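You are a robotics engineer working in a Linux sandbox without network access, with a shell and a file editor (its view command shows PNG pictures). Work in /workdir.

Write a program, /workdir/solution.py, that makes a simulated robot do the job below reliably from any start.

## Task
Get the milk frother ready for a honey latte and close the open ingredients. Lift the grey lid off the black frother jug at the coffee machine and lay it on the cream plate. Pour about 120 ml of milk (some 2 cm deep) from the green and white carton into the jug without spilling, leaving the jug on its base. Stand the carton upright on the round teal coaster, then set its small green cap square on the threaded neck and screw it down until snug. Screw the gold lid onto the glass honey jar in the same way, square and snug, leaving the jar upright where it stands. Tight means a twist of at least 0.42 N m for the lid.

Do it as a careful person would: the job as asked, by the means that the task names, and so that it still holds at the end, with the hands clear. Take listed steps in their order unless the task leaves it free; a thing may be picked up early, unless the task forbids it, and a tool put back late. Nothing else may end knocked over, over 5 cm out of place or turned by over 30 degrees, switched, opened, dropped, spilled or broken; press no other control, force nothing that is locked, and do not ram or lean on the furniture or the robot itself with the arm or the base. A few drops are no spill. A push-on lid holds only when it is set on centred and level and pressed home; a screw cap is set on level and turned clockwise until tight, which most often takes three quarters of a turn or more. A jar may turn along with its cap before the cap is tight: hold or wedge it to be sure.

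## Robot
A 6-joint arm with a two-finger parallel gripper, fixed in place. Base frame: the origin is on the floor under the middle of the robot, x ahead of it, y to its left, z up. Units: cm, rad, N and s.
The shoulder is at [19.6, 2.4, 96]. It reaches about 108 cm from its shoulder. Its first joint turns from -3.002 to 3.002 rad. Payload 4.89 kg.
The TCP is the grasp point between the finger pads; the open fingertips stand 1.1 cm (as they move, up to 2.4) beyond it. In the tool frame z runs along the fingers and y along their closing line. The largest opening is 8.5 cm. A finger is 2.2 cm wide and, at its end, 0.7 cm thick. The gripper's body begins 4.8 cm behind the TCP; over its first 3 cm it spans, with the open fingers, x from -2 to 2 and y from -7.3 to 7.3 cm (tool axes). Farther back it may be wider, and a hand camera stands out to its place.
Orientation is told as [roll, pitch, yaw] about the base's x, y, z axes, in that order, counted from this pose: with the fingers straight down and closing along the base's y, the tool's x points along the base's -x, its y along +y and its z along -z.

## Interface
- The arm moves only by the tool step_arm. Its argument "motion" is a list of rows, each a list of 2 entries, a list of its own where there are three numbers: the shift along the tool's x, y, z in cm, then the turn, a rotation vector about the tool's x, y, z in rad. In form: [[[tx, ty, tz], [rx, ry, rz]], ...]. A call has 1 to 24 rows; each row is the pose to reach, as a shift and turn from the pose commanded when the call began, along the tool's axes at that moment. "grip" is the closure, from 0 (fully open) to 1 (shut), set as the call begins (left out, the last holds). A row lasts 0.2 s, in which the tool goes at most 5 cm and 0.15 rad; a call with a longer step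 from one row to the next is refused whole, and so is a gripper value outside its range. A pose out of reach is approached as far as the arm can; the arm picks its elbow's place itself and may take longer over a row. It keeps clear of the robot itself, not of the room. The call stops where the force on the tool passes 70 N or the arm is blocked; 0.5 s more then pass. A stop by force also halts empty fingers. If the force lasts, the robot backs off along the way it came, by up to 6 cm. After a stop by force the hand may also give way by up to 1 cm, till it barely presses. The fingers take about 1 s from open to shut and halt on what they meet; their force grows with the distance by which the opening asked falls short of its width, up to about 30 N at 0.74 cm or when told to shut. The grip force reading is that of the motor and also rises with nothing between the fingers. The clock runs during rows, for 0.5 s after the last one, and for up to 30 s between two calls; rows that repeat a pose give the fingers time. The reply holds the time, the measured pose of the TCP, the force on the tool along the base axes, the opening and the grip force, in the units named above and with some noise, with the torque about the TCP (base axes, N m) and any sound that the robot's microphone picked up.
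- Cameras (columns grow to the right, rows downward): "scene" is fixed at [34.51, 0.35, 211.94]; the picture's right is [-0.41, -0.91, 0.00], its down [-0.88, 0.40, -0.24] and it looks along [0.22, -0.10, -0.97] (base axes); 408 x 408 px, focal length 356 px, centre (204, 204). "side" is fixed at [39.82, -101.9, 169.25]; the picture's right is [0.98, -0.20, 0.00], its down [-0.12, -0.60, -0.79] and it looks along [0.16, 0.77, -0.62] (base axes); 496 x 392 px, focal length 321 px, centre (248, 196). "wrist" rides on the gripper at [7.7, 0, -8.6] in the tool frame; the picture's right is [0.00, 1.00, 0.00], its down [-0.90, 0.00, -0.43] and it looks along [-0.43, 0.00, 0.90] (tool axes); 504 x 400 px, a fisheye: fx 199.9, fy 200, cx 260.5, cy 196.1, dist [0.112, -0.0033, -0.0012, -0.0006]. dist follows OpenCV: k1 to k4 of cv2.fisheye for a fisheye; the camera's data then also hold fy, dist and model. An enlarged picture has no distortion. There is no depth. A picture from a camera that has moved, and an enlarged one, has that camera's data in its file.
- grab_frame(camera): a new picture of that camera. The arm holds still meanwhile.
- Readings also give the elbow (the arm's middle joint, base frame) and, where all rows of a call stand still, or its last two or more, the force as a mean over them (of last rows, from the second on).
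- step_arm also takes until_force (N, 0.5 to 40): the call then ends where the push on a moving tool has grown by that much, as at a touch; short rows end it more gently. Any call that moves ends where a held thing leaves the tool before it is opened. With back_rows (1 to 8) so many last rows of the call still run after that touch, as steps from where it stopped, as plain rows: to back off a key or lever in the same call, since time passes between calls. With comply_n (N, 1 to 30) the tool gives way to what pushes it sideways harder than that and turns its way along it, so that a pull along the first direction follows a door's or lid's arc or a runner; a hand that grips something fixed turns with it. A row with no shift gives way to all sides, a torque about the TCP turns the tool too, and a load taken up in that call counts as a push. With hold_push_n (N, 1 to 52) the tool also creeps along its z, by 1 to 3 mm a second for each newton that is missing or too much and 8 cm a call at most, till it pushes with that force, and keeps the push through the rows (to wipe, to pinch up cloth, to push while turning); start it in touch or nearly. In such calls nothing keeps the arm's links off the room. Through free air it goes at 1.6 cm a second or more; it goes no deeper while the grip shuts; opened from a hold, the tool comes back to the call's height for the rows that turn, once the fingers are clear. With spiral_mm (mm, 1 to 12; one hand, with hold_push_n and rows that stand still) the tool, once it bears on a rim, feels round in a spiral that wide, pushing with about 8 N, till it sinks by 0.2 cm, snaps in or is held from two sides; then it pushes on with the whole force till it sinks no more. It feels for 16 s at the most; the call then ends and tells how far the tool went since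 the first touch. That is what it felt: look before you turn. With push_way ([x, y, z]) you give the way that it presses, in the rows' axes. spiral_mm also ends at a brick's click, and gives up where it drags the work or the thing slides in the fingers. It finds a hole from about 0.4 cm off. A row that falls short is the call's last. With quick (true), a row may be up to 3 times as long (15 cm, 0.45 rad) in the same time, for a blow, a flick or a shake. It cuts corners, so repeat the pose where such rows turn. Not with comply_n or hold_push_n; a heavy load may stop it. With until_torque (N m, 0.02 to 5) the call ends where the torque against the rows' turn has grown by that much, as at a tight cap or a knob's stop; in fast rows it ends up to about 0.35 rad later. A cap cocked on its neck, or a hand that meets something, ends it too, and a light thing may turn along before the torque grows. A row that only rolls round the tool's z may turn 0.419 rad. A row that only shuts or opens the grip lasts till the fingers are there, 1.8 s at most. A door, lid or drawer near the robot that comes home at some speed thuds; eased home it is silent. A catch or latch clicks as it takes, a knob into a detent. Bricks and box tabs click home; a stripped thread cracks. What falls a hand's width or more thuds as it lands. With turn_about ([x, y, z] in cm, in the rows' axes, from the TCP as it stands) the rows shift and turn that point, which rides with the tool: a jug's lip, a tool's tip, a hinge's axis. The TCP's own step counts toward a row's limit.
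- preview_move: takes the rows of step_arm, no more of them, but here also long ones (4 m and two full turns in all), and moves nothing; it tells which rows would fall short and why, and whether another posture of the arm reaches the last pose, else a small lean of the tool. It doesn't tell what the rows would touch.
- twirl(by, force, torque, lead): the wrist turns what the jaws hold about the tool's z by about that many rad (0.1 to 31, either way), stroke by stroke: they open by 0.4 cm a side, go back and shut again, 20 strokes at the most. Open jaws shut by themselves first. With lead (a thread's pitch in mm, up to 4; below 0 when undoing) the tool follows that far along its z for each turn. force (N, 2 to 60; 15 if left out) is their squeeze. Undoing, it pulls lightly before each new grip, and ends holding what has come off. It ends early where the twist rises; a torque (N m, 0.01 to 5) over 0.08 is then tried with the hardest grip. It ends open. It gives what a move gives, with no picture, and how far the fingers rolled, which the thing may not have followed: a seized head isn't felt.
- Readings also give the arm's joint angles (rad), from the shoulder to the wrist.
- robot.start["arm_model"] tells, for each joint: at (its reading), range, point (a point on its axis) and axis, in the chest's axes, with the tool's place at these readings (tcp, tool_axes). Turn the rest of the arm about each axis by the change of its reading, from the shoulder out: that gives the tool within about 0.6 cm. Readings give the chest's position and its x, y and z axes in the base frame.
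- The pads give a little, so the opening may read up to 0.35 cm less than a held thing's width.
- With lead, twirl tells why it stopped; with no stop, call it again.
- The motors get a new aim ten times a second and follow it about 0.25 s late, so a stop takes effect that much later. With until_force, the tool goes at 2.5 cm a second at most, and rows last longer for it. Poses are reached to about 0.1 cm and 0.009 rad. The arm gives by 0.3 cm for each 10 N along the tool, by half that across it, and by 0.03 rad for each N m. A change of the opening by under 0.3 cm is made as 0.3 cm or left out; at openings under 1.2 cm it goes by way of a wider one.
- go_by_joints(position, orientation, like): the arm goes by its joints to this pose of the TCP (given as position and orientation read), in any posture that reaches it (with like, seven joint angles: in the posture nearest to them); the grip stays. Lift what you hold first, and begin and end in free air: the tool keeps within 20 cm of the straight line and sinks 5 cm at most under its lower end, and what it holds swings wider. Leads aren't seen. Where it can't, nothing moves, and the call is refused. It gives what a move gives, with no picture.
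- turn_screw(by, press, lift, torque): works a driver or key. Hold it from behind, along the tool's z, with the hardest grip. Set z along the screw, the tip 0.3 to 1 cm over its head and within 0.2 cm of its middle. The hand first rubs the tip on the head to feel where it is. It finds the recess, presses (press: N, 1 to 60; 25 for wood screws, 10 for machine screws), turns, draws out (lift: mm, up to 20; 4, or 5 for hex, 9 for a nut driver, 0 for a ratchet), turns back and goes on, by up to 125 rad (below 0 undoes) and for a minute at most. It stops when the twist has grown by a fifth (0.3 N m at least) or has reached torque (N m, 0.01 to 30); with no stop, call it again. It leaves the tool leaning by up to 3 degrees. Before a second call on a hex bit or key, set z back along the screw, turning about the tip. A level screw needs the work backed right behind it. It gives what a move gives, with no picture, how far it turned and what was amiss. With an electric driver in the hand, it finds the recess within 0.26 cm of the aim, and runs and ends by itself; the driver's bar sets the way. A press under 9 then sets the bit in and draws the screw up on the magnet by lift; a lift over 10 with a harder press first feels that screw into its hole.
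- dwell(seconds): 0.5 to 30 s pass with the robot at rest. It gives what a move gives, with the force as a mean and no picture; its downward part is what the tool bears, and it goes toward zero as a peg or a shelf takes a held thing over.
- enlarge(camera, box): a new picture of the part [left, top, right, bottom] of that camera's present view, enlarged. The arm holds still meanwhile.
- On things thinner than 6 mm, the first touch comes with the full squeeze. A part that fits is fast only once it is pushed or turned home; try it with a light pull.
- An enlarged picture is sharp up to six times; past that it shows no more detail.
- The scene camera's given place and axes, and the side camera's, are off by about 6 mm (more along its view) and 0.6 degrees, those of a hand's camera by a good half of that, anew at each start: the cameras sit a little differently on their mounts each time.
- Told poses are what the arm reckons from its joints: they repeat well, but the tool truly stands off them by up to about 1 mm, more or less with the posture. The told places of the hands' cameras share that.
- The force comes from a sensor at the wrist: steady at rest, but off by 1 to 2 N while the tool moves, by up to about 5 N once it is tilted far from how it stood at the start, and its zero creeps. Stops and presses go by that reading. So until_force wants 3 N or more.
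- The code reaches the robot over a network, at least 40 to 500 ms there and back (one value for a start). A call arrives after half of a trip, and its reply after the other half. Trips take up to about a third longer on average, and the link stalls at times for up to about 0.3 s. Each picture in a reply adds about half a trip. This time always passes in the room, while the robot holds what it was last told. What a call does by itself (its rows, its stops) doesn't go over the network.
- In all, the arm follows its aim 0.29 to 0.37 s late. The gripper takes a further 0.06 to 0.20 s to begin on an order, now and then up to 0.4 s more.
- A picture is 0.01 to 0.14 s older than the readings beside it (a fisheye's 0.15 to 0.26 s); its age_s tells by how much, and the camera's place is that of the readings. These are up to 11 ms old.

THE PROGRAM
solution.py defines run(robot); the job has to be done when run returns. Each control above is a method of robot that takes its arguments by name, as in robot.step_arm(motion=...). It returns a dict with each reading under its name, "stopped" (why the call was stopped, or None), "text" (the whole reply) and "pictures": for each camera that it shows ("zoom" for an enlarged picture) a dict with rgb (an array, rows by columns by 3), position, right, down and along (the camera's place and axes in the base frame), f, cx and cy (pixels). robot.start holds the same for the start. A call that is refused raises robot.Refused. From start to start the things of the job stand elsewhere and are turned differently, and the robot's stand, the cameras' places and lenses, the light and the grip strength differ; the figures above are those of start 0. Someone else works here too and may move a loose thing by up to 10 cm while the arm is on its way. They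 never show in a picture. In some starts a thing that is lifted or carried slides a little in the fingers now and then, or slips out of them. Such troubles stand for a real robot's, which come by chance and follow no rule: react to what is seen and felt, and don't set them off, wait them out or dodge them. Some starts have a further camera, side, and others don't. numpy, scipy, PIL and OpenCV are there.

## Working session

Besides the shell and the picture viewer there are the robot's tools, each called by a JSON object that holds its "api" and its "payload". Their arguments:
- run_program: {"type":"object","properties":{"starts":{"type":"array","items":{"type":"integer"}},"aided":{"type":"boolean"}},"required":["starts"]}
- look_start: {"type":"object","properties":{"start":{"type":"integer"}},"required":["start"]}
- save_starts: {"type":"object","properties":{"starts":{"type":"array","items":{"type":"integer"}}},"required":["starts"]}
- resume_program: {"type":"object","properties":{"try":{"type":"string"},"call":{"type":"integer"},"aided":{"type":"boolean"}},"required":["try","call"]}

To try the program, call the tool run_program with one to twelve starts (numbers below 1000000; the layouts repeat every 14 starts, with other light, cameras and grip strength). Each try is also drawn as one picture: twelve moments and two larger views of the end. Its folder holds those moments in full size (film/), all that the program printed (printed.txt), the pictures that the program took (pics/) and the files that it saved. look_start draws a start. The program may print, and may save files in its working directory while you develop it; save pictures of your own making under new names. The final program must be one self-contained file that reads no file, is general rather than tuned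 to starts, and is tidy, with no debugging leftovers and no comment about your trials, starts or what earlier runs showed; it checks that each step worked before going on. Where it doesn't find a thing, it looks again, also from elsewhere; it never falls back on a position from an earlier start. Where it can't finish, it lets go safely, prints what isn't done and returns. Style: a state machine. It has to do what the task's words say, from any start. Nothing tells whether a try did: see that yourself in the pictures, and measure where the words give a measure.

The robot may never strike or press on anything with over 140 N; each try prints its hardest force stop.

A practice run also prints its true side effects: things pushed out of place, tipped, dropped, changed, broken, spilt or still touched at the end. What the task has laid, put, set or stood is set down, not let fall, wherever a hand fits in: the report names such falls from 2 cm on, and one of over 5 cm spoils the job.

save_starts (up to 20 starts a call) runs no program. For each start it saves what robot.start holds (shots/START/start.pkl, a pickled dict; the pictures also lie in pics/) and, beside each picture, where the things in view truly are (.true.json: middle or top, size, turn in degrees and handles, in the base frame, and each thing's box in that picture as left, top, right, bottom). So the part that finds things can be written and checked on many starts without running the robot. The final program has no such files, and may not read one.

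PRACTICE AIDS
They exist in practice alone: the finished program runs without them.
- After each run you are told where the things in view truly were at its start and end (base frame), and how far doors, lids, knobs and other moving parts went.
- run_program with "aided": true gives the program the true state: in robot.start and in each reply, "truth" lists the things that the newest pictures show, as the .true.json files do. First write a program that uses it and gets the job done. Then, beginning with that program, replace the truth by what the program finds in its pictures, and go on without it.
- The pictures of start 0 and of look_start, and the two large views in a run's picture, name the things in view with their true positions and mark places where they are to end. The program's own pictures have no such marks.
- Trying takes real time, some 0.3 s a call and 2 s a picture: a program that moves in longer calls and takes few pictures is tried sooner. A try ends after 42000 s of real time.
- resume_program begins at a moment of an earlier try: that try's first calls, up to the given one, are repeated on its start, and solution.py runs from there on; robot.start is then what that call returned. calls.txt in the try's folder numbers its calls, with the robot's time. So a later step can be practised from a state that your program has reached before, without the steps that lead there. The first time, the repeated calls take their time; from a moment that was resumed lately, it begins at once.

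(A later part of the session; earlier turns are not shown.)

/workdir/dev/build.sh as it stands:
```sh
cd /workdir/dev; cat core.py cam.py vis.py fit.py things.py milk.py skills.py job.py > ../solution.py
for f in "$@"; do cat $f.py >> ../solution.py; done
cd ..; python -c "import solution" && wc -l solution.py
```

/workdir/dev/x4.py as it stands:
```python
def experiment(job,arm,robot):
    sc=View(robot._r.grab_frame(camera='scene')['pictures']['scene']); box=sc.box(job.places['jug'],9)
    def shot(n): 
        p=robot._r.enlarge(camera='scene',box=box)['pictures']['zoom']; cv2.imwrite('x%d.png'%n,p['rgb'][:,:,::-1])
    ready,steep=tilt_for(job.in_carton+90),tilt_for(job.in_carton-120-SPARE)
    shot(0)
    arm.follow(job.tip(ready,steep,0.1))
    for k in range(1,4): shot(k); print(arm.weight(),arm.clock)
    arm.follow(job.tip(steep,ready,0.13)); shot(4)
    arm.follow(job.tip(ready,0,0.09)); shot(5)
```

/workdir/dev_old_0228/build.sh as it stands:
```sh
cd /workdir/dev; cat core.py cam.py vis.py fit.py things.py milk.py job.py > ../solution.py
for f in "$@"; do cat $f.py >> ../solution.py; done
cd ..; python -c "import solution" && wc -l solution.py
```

View /workdir/dev/m.png

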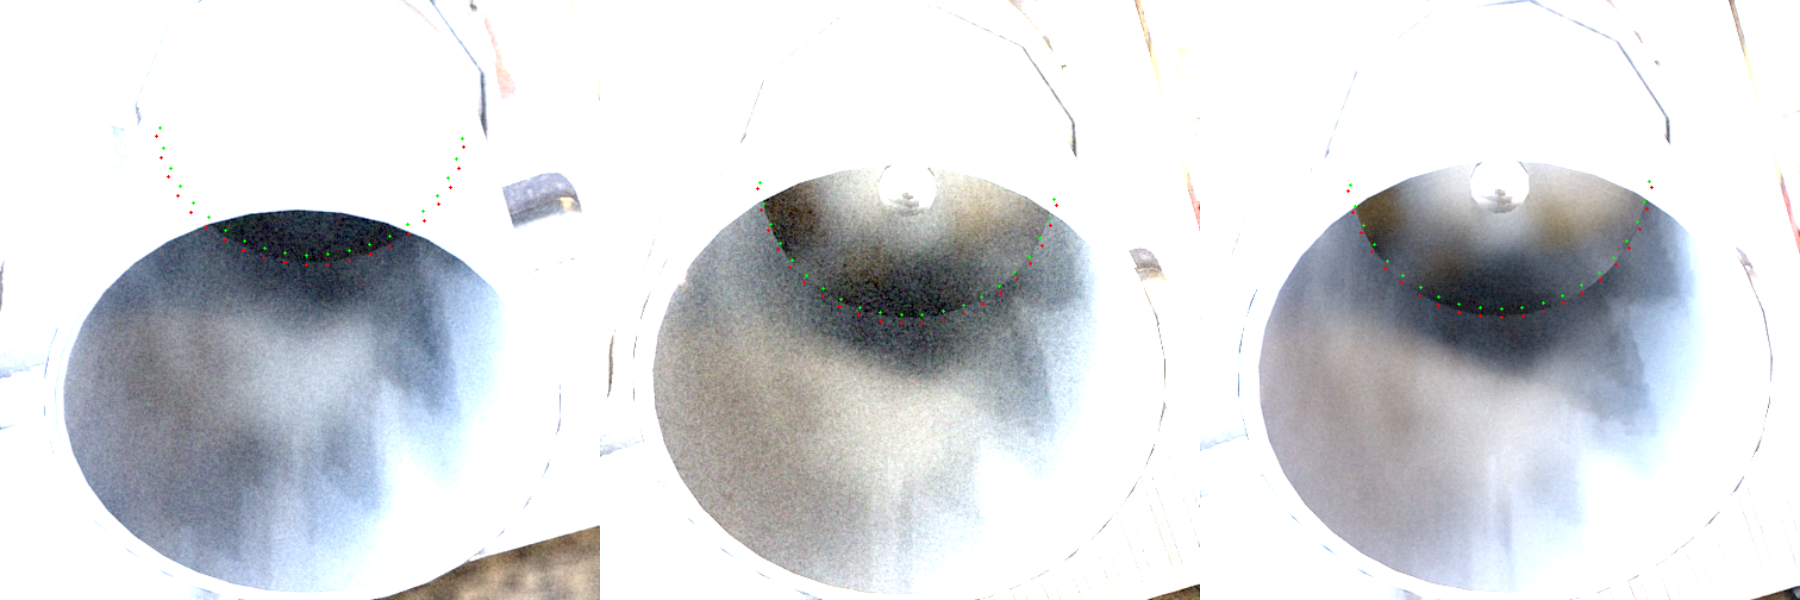

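```bash
cd /workdir
cat runs/014_start3/printed.txt | cut -c1-200 | head -70; sed -n '/def experiment/,$p' runs/014_start3/solution.py | head -30
```

```text
6.9 6.93 0.7
6.6 6.76 6.0
6.3 6.64 19.5
6.45 6.68 11.6
weight 8.26 {'name': 'milk carton', 'centre': [43.3, -9.0, 109.1], 'size': [6.9, 6.9, 23.3], 'yaw': -121.0, 'tilt': 1, 'foot_top_z': [97.4, 120.8]}
{'name': 'milk carton', 'centre': [72.0, 12.5, 117.2], 'size': [6.9, 6.9, 23.3], 'yaw': -180.0, 'tilt': 1, 'foot_top_z': [105.5, 128.9]} 6.68 11.2
milk 101 carton 0 t 224
def experiment(job,arm,robot):
    for o in (6.9,6.6,6.3):
        arm.grip(o); arm.weigh(); print(o,arm.opening,arm.reply['grip_force'])
    arm.grip(7.6)
    for o in (6.45,):
        arm.grip(o); arm.weigh(); print(o,arm.opening,arm.reply['grip_force'])
    w0=arm.weigh()
    job.held='carton'; job.in_hand=arm.axes.T@(job.places['carton']-arm.position); job.width=arm.opening
    arm.go(arm.stance.shifted(6*UP),stride=1.5); print('weight',arm.weigh()-w0,robot.truth['milk carton'])
    job.travel(stance_at(job.pouring_pose(0)[0], 0.0, CARTON_PITCH))
    t0=math.radians(66); arm.follow(job.tip(0,t0,0.09)); job.log=[]
    for th in (78,82,86,90):
        t1=math.radians(th); arm.follow(job.tip(t0,t1,0.1)); t0=t1
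        for k in range(14):
            r=arm.step([STILL]) if th!=86 else arm.note(robot.dwell(seconds=0.5))
    arm.follow(job.tip(t0,0,0.12)); print(robot.truth['milk carton'],arm.opening,arm.reply['grip_force'])
    job.stand_carton(); job.check_milk()
```

View /workdir/runs/014_start3/film.png

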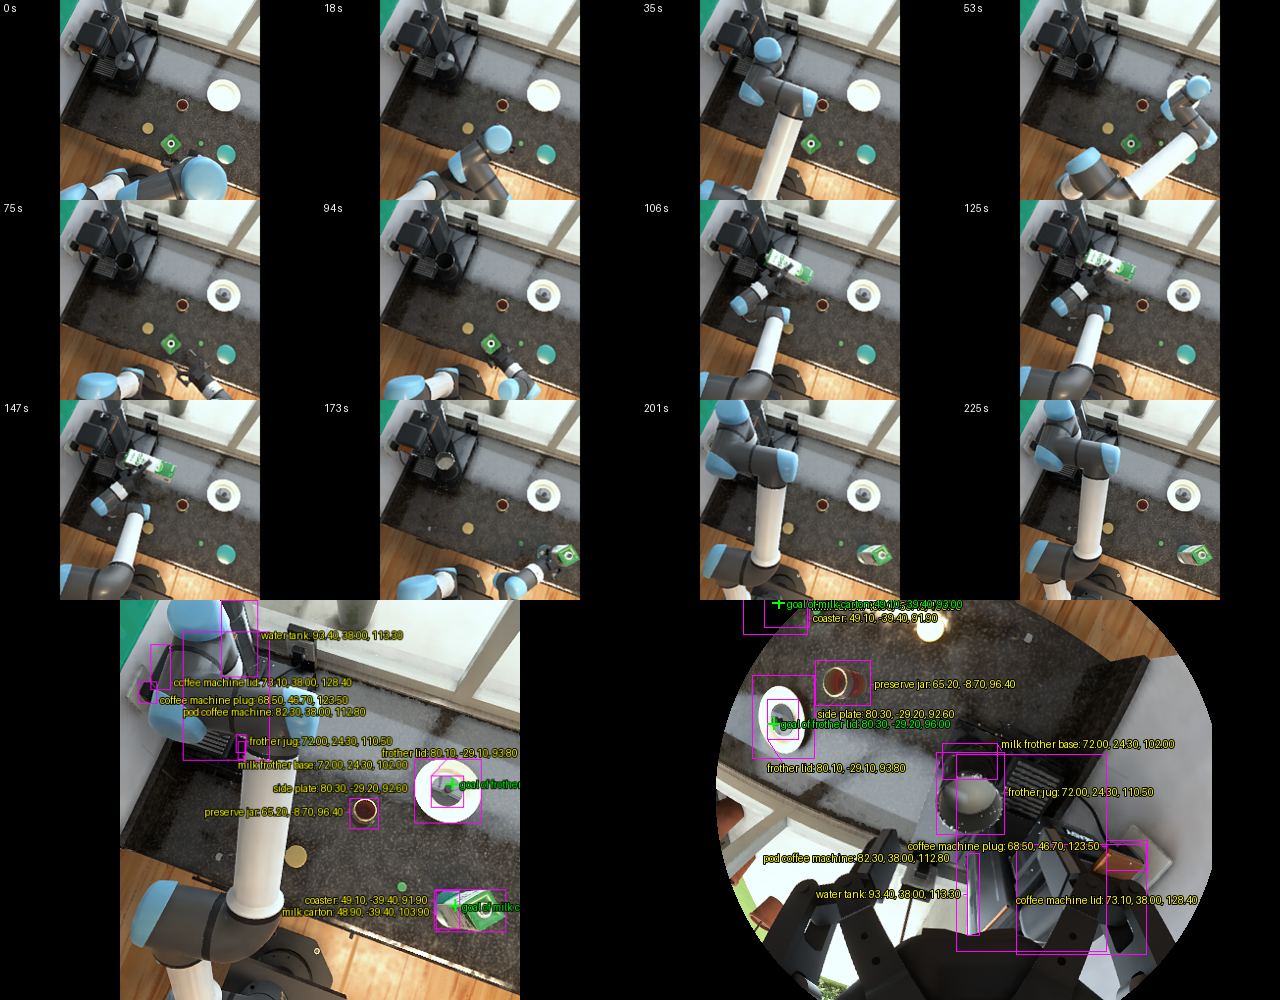

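```bash
cd /workdir; ls; ls dev; wc -l dev/{core,cam,vis,fit,things,milk,skills,job}.py; cat dev/build.sh
```

```text
dev
dev_old_0228
pics
runs
shots
solution.py
start0
build.sh
cam.py
collect.py
core.py
debug.py
dump.py
e1.py
e2.py
e3.py
e4.py
e5.py
e6.py
e7.py
e8.py
e9.py
ed.py
fit.py
geo.py
job.py
layouts.pkl
lib0.py
m.png
milk.py
mock.py
mont.py
nopour.py
pics.py
pourlib.py
recs.py
resume.py
showrec.py
skills.py
slide.py
t1.py
t10.py
t11.py
t12.py
t13.py
t14.py
t15.py
t16.py
t17.py
t18.py
t19.py
t2.py
t20.py
t21.py
t22.py
t23.py
t24.py
t25.py
t26.py
t27.py
t28.py
t29.py
t3.py
t30.py
t4.py
t5.py
t6.py
t7.py
t8.py
t9.py
things.py
tile.py
tplan.py
vis.py
x1.py
x2.py
x3.py
x4.py
  358 dev/core.py
   42 dev/cam.py
  120 dev/vis.py
  110 dev/fit.py
  103 dev/things.py
   51 dev/milk.py
  244 dev/skills.py
  455 dev/job.py
 1483 total
cd /workdir/dev; cat core.py cam.py vis.py fit.py things.py milk.py skills.py job.py > ../solution.py
for f in "$@"; do cat $f.py >> ../solution.py; done
cd ..; python -c "import solution" && wc -l solution.py
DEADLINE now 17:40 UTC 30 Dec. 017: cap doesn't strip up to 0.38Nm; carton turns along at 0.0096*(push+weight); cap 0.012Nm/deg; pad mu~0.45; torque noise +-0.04
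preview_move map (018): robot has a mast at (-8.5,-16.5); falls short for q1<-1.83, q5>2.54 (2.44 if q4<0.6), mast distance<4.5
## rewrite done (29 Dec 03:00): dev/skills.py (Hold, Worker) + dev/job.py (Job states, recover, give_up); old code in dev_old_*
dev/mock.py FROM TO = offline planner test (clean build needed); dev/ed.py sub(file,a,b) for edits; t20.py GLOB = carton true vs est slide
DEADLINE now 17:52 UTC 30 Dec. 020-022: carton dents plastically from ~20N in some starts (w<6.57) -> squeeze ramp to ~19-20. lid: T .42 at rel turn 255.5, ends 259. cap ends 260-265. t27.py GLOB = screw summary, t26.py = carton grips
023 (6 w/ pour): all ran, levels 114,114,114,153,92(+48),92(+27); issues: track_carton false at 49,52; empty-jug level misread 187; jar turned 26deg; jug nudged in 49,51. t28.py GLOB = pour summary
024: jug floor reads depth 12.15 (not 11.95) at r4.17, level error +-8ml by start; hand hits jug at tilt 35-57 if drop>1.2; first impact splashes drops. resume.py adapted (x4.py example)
```

```bash
cd /workdir; cat dev/job.py
```

```text
# ---------------------------------------------------------------- the job

ATTEMPTS = 5                         # how often a state may be entered
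KNOB_PITCH, KNOB_WIDTH = math.radians(60), 2.55
PLATE_FLOOR = COUNTER + 0.5
CARTON_PITCH, CARTON_WIDTH, CARTON_GRASP = math.radians(27), 6.65, 12.0
CARTON_SQUEEZE = 20.5                # holds the full carton without denting it
PALM, PALM_PUSH = 4.7, 52.0          # how far the palm lies behind the TCP, and how hard it presses
TIGHT = 0.48                         # N m on the gold lid: what the task asks, and the sensor's error on top
STEPS = ("lay the jug's lid on the plate", "pour 120 ml of milk into the jug", "stand the carton on the coaster",
         "screw the cap onto the carton", "screw the gold lid tight onto the jar")
LID_LAID, MILK_POURED, CARTON_STOOD, CAP_SCREWED, JAR_CLOSED = STEPS


class Top(NamedTuple):
    """A screw top and what it goes on."""
    name: str
    vessel: str
    width: float
    grasp: float                     # height of the TCP over the top's place
    mouth: float                     # height of that place over the vessel's, with the top on the rim
    entry: float                     # how far it slips over the rim before the thread takes
    push: float                      # keeps the vessel from turning along
    snug: float                      # N m
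    nudge: float                     # a small turn that shows whether it is snug
    edge: Edge                       # shows against any background while it is held


CAP = Top("cap", "carton", 2.7, 1.6, 1.0, 0.45, 22.0, 0.12, 0.1, Edge(1.35, -0.95, greenness, 0, 0.85))
GOLD_LID = Top("gold lid", "jar", 6.05, 0.7, 2.9, 0.83, 18.0, 0.14, 0.05, Edge(2.98, 0, yellowness, 2.0))


class Job(Worker):
    """The state machine: each state is a method that does one step, checks it and returns the next state."""

    def __init__(self, robot):
        super().__init__(robot)
        self.done = set()
        self.failed = None           # the state that last ran into trouble
        self.strength = None         # the fingers' full force
        self.in_carton = None        # ml
        self.in_jug = 0.0

    def run(self):
        state, visits = self.find_things, collections.Counter()
        while state:
            visits[state] += 1
            if visits[state] > ATTEMPTS and state != self.recover:
                state = self.give_up
            try:
                state = state()
            except (Trouble, self.arm.robot.Refused) as trouble:
                print(f"{state.__name__}: {trouble}")
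                self.failed, state = state, self.give_up if state == self.recover else self.recover
        missing = [step for step in STEPS if step not in self.done]
        print("Not done: " + "; ".join(missing) if missing else f"Done, with {self.in_jug:.0f} ml in the jug.")

    # ------------------------------------------------------------ states: getting ready

    def find_things(self):
        self.survey([name for name, kind in KINDS.items() if kind.score and name not in self.places])
        self.places["jug"] = at(self.places["jug lid"], COUNTER + KINDS["jug"].depth)
        return self.calibrate_camera

    def calibrate_camera(self):
        """The carton's neck, seen at several turns of the hand, tells where the camera truly sits."""
        neck = self.locate("carton", 9.0)
        spots = [neck - back * heading(outward(neck)) + height * UP for back in range(0, 9, 2) for height in (6.5, 5)]
        turns = (-2.1, 0.0, 2.1) if self.arm.joints[5] > 0 else (2.1, 0.0, -2.1)
        stances = self.obstacles("carton").choose(
            [Stance(spot, wrist_azimuth(spot) + angle) for angle in turns] for spot in spots)
        shots = []
        for stance in stances:
            self.travel(stance)
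            shots.append((self.eyes.zoom(neck, 3.0).picture, self.arm.axes))
        self.places["carton"] = self.eyes.calibrate(shots, neck, KINDS["carton"].edges)
        return self.take_jug_lid

    # ------------------------------------------------------------ states: the jug's lid

    def take_jug_lid(self):
        self.arm.grip(KNOB_WIDTH + 3.0)
        lid = self.locate("jug lid", 9.0, -4.0, 0.8)
        if self.strength is None:
            self.places["jug"] = at(lid, self.places["jug"][2])
        grasps = (stance_at(lid + 3.1 * UP - 0.7 * heading(azimuth), azimuth, KNOB_PITCH)
                  for azimuth in self.facings(0.5))
        above, grasp = self.obstacles("jug lid", "jug", "plate").choose(
            [grasp.shifted(5 * UP), grasp] for grasp in grasps)
        self.travel(above)
        self.descend(grasp)
        self.arm.grip(0.0)
        self.take_hold("jug lid", KNOB_WIDTH)
        self.strength = self.arm.squeeze
        self.arm.shift(5 * UP)
        self.check_hold()
        return self.lay_jug_lid

    def lay_jug_lid(self):
        level = PLATE_FLOOR + KINDS["jug lid"].depth
        plate = self.locate("plate", 22.0, 0.0, outward(self.places["plate"]))
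        azimuth = self.carry_over(at(plate, level), None, "plate")
        self.set_down(at(self.confirm("plate"), level), azimuth)
        return self.check_jug_lid

    def check_jug_lid(self):
        if not self.spot("jug lid"):
            self.locate("jug lid", 12.0, -4.0)
        if gap(self.places["jug lid"], self.places["plate"]) > 2.5:
            return self.take_jug_lid
        self.done.add(LID_LAID)
        return self.take_carton

    # ------------------------------------------------------------ states: the milk

    def take_carton(self):
        self.arm.grip(OPEN)
        expected = self.places["carton"]
        neck = self.locate("carton", 9.0)
        stayed = self.failed == self.take_carton and gap(expected, neck) < 0.5
        foot = neck - CARTON_HEIGHT * UP
        yaw = square_yaw(self.eyes.zoom(neck, 7.0), foot + CARTON_BODY * UP, CARTON_HALF)
        faces = sorted(yaw + np.arange(4) * math.pi / 2, key=lambda face: abs(wrap(face - outward(neck) - 0.6)))
        grasps = [stance_at(foot + CARTON_GRASP * UP - 0.6 * heading(face), face, CARTON_PITCH) for face in faces]
        before, grasp, _ = self.obstacles("carton", "coaster").choose(
            ([grasp.shifted(-back * grasp.pose[1][:, 2]), grasp, grasp.shifted(7 * UP)]
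             for back in (9.0, 7.0) for grasp in grasps), ample=2.0)
        self.travel(before)
        empty_hand = self.arm.weigh()
        if face_contrast(self.eyes.view(), foot, grasp.azimuth, CARTON_HALF) < 1.8 and not stayed:
            raise Trouble("the carton is no longer where it was")
        self.arm.go(grasp, stride=2.0)
        self.squeeze_carton()
        self.take_hold("carton", CARTON_WIDTH)
        self.done.discard(CARTON_STOOD)
        self.arm.shift(6 * UP)
        self.check_hold()
        self.in_carton = (self.arm.weigh() - empty_hand - CARTON_TARE) / MILK_WEIGHT
        self.check_hold()
        return self.pour

    def pour(self):
        if not self.track_carton() or self.in_jug >= LEAST:
            return self.stand_carton
        wanted = DOSE - self.in_jug
        ready, steep = tilt_for(self.in_carton + 90), tilt_for(self.in_carton - wanted - SPARE)
        if self.obstacles("jug").room(self.tip(0, steep, 0.2)) < 0.3:
            raise Trouble("there is no room to pour")
        self.travel(stance_at(self.pouring_pose(0)[0], 0.0, self.pitch))
        if not self.track_carton():
            return self.stand_carton
        pause = 0
        try:
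            self.arm.follow(self.tip(0, ready, 0.09))
            self.track_carton()
            self.in_jug = DOSE
            self.arm.follow(self.tip(ready, steep, 0.1))
            pause = self.meter(wanted)
        finally:
            tilt = math.atan2(-self.arm.aim[1][2, 1], self.arm.aim[1][1, 1])
            dry = min(tilt, ready)
            self.arm.follow([self.arm.aim] * pause + self.tip(tilt, dry, 0.13) + self.tip(dry, 0, 0.09))
        return self.stand_carton

    def stand_carton(self):
        self.track_carton()
        facing = outward(self.places["coaster"])
        neck = self.locate("coaster", CARTON_GRASP + 6 + self.hold.drop, -10.0, facing) + CARTON_HEIGHT * UP
        azimuth = self.carry_over(neck, facing, "coaster")
        self.track_carton()
        self.set_down(neck, azimuth)
        return self.check_carton

    def check_carton(self):
        """The coaster has to show round the carton's foot, and the neck straight above."""
        foot = self.places["carton"] - CARTON_HEIGHT * UP
        coaster = fit_outline(self.eyes.view(), foot, [KINDS["coaster"].edges[0]._replace(far=1.3)], 2.0)
        if coaster.support < SURE or gap(self.locate("carton", 9.0), coaster.centre) > 1.8:
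            return self.take_carton
        self.done.add(CARTON_STOOD)
        return self.check_milk

    def check_milk(self):
        """Read the level in the jug; a reading far from what was metered needs a second one from another side."""
        amounts = [self.in_jug]
        for facing in (1.2, 0.0):
            rim = self.locate("jug", 7.0, -1.0, facing)
            amounts.append(milk_in_jug(self.eyes.zoom(rim - 4 * UP, 6.0), rim))
            if LEAST <= min(amounts) and max(amounts) <= MOST:
                amounts.append(amounts[-1])
                break
        self.in_jug = float(np.median(amounts))
        if self.in_jug < LEAST:
            return self.take_carton
        if self.in_jug <= MOST:
            self.done.add(MILK_POURED)
        return self.take_cap

    # ------------------------------------------------------------ states: the screw tops

    def take_cap(self):
        self.take_top(CAP)
        return self.screw_cap

    def screw_cap(self):
        if not self.screw_top(CAP):
            return self.give_up
        del self.places["cap"]
        self.done.add(CAP_SCREWED)
        return self.take_gold_lid

    def take_gold_lid(self):
        self.take_top(GOLD_LID)
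        return self.screw_gold_lid

    def screw_gold_lid(self):
        return self.tighten_gold_lid if self.screw_top(GOLD_LID) else self.give_up

    def tighten_gold_lid(self):
        """The palm turns the lid, pressing so hard that the jar stays put on the worktop."""
        self.arm.grip(OPEN)
        lid = self.locate("gold lid", 7.0)
        presses = (stance_at(lid - PALM * UP, azimuth) for azimuth in self.facings())
        above, press, _ = self.obstacles("jar", "gold lid").choose(
            [press.shifted(8 * UP), press, press._replace(azimuth=press.azimuth - 1.0)] for press in presses)
        self.travel(above)
        self.descend(press.shifted(1.5 * UP))
        if not self.arm.feel(-2.5 * UP, 6.0, 0.2) or self.arm.position[2] > press.position[2] + 0.6:
            raise Trouble("the palm doesn't lie on the gold lid")
        if not self.tighten(PALM_PUSH, TIGHT, 5, 0.1):
            raise Trouble("the gold lid isn't tight yet")
        self.arm.relax()
        self.arm.shift(3 * UP)
        self.back_off()
        self.done.add(JAR_CLOSED)
        return self.withdraw

    # ------------------------------------------------------------ states: trouble, and the end

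    def recover(self):
        """Get clear, then go back to the step that failed, or first fetch what has fallen from the fingers."""
        self.arm.relax()
        if self.hold and not self.holding():
            name, origin = self.held, self.hold.origin
            self.release()
            near = gap(self.places[name], origin) < 4.0
            self.places[name][2] = origin[2] if near else COUNTER + KINDS[name].depth
        self.get_clear()
        fetch = {self.lay_jug_lid: self.check_jug_lid, self.pour: self.take_carton, self.stand_carton: self.take_carton,
                 self.screw_cap: self.take_cap, self.screw_gold_lid: self.take_gold_lid}
        return self.failed if self.hold else fetch.get(self.failed, self.failed)

    def give_up(self):
        """Put what is held back where it came from."""
        with contextlib.suppress(Trouble, self.arm.robot.Refused):
            if self.hold:
                origin = self.hold.origin
                under = [name for name, place in self.places.items() if gap(place, origin) < 2.0]
                self.set_down(origin, self.carry_over(origin, self.hold.grasp.azimuth, *under))
        return self.withdraw

    def withdraw(self):
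        with contextlib.suppress(Trouble, self.arm.robot.Refused):
            self.get_clear()
            self.travel(stance_at(np.array([45.0, -15.0, 132.0]), 0.0, self.pitch))

    # ------------------------------------------------------------ handling the carton

    def squeeze_carton(self):
        """The fingers' force follows from the opening asked: ask for less until it is firm or the card gives."""
        opening, force = CARTON_WIDTH + 0.15, 0.0
        for aim in (0.75, 1.0, 1.0, 1.0):
            if force:
                self.arm.grip(OPEN)
            opening -= (0.74 / self.strength + 0.009) * (aim * CARTON_SQUEEZE - force)
            self.arm.grip(opening)
            force = self.arm.squeeze
            gives = self.arm.opening < CARTON_WIDTH - 0.08 and force > 0.7 * CARTON_SQUEEZE
            if force < 4 or gives or force > min(0.88 * CARTON_SQUEEZE, 0.82 * self.strength):
                return

    def track_carton(self):
        """See from the carton's print how it has slid in the fingers; tells whether it still sits well."""
        self.check_hold()
        hold, view = self.hold._replace(drop=0.0, lean=0.0), self.eyes.repeat(self.hold.view)
        cell, side, below, above = 0.06, 6, 90, 30
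        across, height = np.meshgrid(np.arange(-46 - side, 47 + side), np.arange(5 - below, 183 + above))
        face = np.dstack([np.full(across.shape, -CARTON_HALF), cell * across, cell * height - CARTON_HEIGHT])
        face = hold.origin + face @ turn(hold.grasp.azimuth * UP).T
        pattern = markings(hold.view, face)[below:-above, side:-side]
        matches = []
        for lean in np.arange(-20, 21) / 100:
            seen = markings(view, hold._replace(lean=lean).slid(face))
            _, likeness, _, (_, row) = cv2.minMaxLoc(cv2.matchTemplate(seen, pattern, cv2.TM_CCOEFF_NORMED))
            matches.append((likeness - 2.0 * abs(lean - self.hold.lean), cell * (below - row), lean))
        likeness, drop, lean = max(matches)
        if likeness < 0.45:
            return False
        self.hold = hold._replace(drop=drop, lean=lean)
        return drop < 3.2 and abs(lean) < 0.15

    def pouring_pose(self, tilt):
        """Tool pose with the carton tipped toward the jug's middle, its lip low but its shoulder off the rim."""
        upright = hand(0, self.pitch)
        lip = self.hold.in_hand(self.hold.origin) + upright.T @ [0, SPOUT_BORE, 0]
        axes = turn([-tilt, 0, 0]) @ upright
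        steep, early = max(tilt, 0.9), max(0.0, 1 - tilt / 0.9)
        height = 0.9 + (CARTON_HALF - SPOUT_BORE + 3.7 * max(math.cos(steep), 0)) / math.sin(steep)
        return self.places["jug"] + [0, -0.8 - 10 * early, height + 5 * early] - axes @ lip, axes

    def tip(self, start, end, swing):
        count = math.ceil(abs(end - start) / swing)
        return [self.pouring_pose(tilt) for tilt in np.linspace(start, end, count + 1)[1:]]

    def meter(self, wanted):
        """Follow the falling weight while the milk runs; gives the rows that are left till the carton is to go back."""
        begun, excess = self.arm.clock - HEAD, wanted + SPARE
        times, weights = [], []
        while True:
            left = begun + time_to_pour(excess, wanted) - TAIL - self.arm.clock
            if left < 1.2:
                return max(0, round(left / 0.2))
            weights.append(self.arm.weight())
            times.append(self.arm.clock - begun - 0.6)
            excess = likely_excess(wanted + SPARE, times, weights)

    # ------------------------------------------------------------ handling the screw tops

    def take_top(self, top):
        """Where there is room, the top is gripped twice, crosswise: that centres it on the hand's axis."""
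        self.arm.grip(top.width + 2.4)
        place = self.locate(top.name, 20.0)
        grasps = [stance_at(place + top.grasp * UP, azimuth) for azimuth in self.facings()]
        under = [top.vessel] if place[2] > COUNTER + 5 else []
        above, grasp, crosswise = self.obstacles(top.name, *under).choose(
            [grasp.shifted(5 * UP), grasp, grasp._replace(azimuth=grasp.azimuth + swing)]
            for swings in ((math.pi / 2, -math.pi / 2), (0.0,)) for grasp in grasps for swing in swings)
        self.travel(above)
        self.descend(grasp._replace(position=self.confirm(top.name) + top.grasp * UP))
        self.arm.grip(0.0)
        self.take_hold(top.name, top.width)
        if crosswise.azimuth != grasp.azimuth:
            self.regrip(top, crosswise.azimuth)
        self.arm.shift(5 * UP)
        self.check_hold()

    def track_top(self, top):
        """See how far the top has slid along the fingers."""
        self.check_hold()
        first, now = (fit_height(view, self.hold.origin, top.edge)
                      for view in (self.hold.view, self.eyes.repeat(self.hold.view)))
        self.hold = self.hold._replace(drop=first - now)

    def screw_top(self, top):
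        """Set the top on, turn it snug and let go. Tells False if it has jammed and won't come off again."""
        rim = self.find_mouth(top)
        middle = wrist_azimuth(rim)
        strokes = [(middle + 2.85, 5.75)] + [(middle + first, 2.6) for first in np.arange(2.85, -0.3, -0.5)]
        above, start, end = self.obstacles(top.vessel).choose(
            [start.shifted(height * UP), start, start._replace(azimuth=start.azimuth - sweep)]
            for azimuth, sweep in strokes for start in [self.hold.stance_for(rim, azimuth)] for height in (2.5, 1.5))
        self.travel(above)
        self.set_on(top, rim, start.azimuth)
        if abs(self.hold.drop) > 0.25:
            self.regrip(top, start.azimuth)
        push = min(top.push, 0.63 * self.strength)
        snug = self.turn_down(top, push, start.azimuth, end.azimuth)
        if not snug and self.turn_back(push, start.azimuth):
            raise Trouble(f"the {top.name} didn't go on square")
        self.arm.relax()
        self.release(1.5)
        self.back_off()
        return snug

    def find_mouth(self, top):
        """The top's place on the vessel's rim, from two opposite sides so that the camera's errors cancel."""
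        height, lead = top.mouth + top.grasp + 3.5, top.width + 0.5
        first = self.locate(top.vessel, height, lead, outward(self.places[top.vessel]) - 1.75)
        self.hover(first, height, lead, self.arm.stance.azimuth + math.pi)
        second = self.confirm(top.vessel)
        if gap(first, second) > 0.6:
            raise Trouble(f"the {top.vessel} is no longer where it was")
        self.places[top.vessel] = (first + second) / 2
        return self.places[top.vessel] + top.mouth * UP

    def set_on(self, top, rim, azimuth):
        """Lower the top over the neck. Where it lands on the rim, the torque tells which way to shift it."""
        self.track_top(top)
        aim = rim
        for _ in range(4):
            self.arm.go(self.hold.stance_for(aim + 0.8 * UP, azimuth), stride=1.0)
            if not self.arm.feel(-2.7 * UP, 4.0, 0.15):
                raise Trouble(f"the {top.name} met nothing")
            before = np.r_[self.arm.reply["wrist_force"], self.arm.reply["torque"]]
            self.arm.rest(4, hold_push_n=10)
            force, torque = np.split(np.r_[self.arm.reply["wrist_force"], self.arm.reply["torque"]] - before, 2)
            self.track_top(top)
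            if rim[2] - self.held_place()[2] > 0.5 * top.entry:
                return
            side = np.cross(UP, 100 * torque + (top.grasp + KINDS[top.name].depth) * np.cross(UP, force))
            aim = at(self.held_place() + 0.14 * side / (np.linalg.norm(side) + 1e-6), rim[2])
        raise Trouble(f"the {top.name} doesn't go over the neck")

    def regrip(self, top, azimuth):
        """Let go of the top where it rests, and take it anew."""
        self.arm.relax()
        self.release(1.5)
        self.arm.go(Stance(self.places[top.name] + top.grasp * UP, azimuth), stride=1.0)
        self.arm.grip(0.0)
        self.take_hold(top.name, top.width)

    def turn_down(self, top, push, start, end):
        """Turn the top, in strokes from one azimuth to another; tells whether it ran down its thread and got snug."""
        self.arm.rest(4, hold_push_n=push)
        height, turned = self.arm.position[2], 0.0
        for _ in range(6):
            if self.arm.stance.azimuth - end < 0.6:
                self.regrip(top, start)
            before, twist = self.arm.stance.azimuth, self.arm.reply["torque"][2]
            stopped = self.arm.twist(min(24, int((before - end - 0.3) / 0.1)), 0.1, hold_push_n=push,
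                                     until_torque=max(0.08, top.snug + 0.02 - twist))
            self.check_hold()
            stiff = stopped or self.arm.reply["torque"][2] > 0.8 * top.snug
            snug = stiff and self.tighten(push, top.snug, 3, top.nudge)
            turned += before - self.arm.stance.azimuth
            if snug:
                return turned > 3.0 and height - self.arm.position[2] > 0.1
        return False

    def tighten(self, push, firm, steps, step):
        """Turn on in small steps under a push; tells whether two in a row took a firm twist."""
        self.arm.rest(math.ceil(3 + push / 6), hold_push_n=push)
        twists = [0.0]
        for _ in range(steps):
            self.arm.twist(4, step / 4, hold_push_n=push)
            twists.append(self.arm.reply["torque"][2])
            if len(twists) > 2 and np.mean(twists[-2:]) >= firm:
                return True
        return False

    def turn_back(self, push, start):
        """Undo a top that went on badly and lift it a little; tells whether it came free."""
        for _ in range(3):
            count = min(24, int((start - self.arm.stance.azimuth) / 0.1))
            if count > 0:
                self.arm.twist(count, -0.1, hold_push_n=push)
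        self.arm.relax()
        if not self.arm.feel(2.0 * UP, 3.0):
            return True
        self.arm.feel(-2.5 * UP, 4.0)
        return False


def run(robot):
    Job(robot).run()
```

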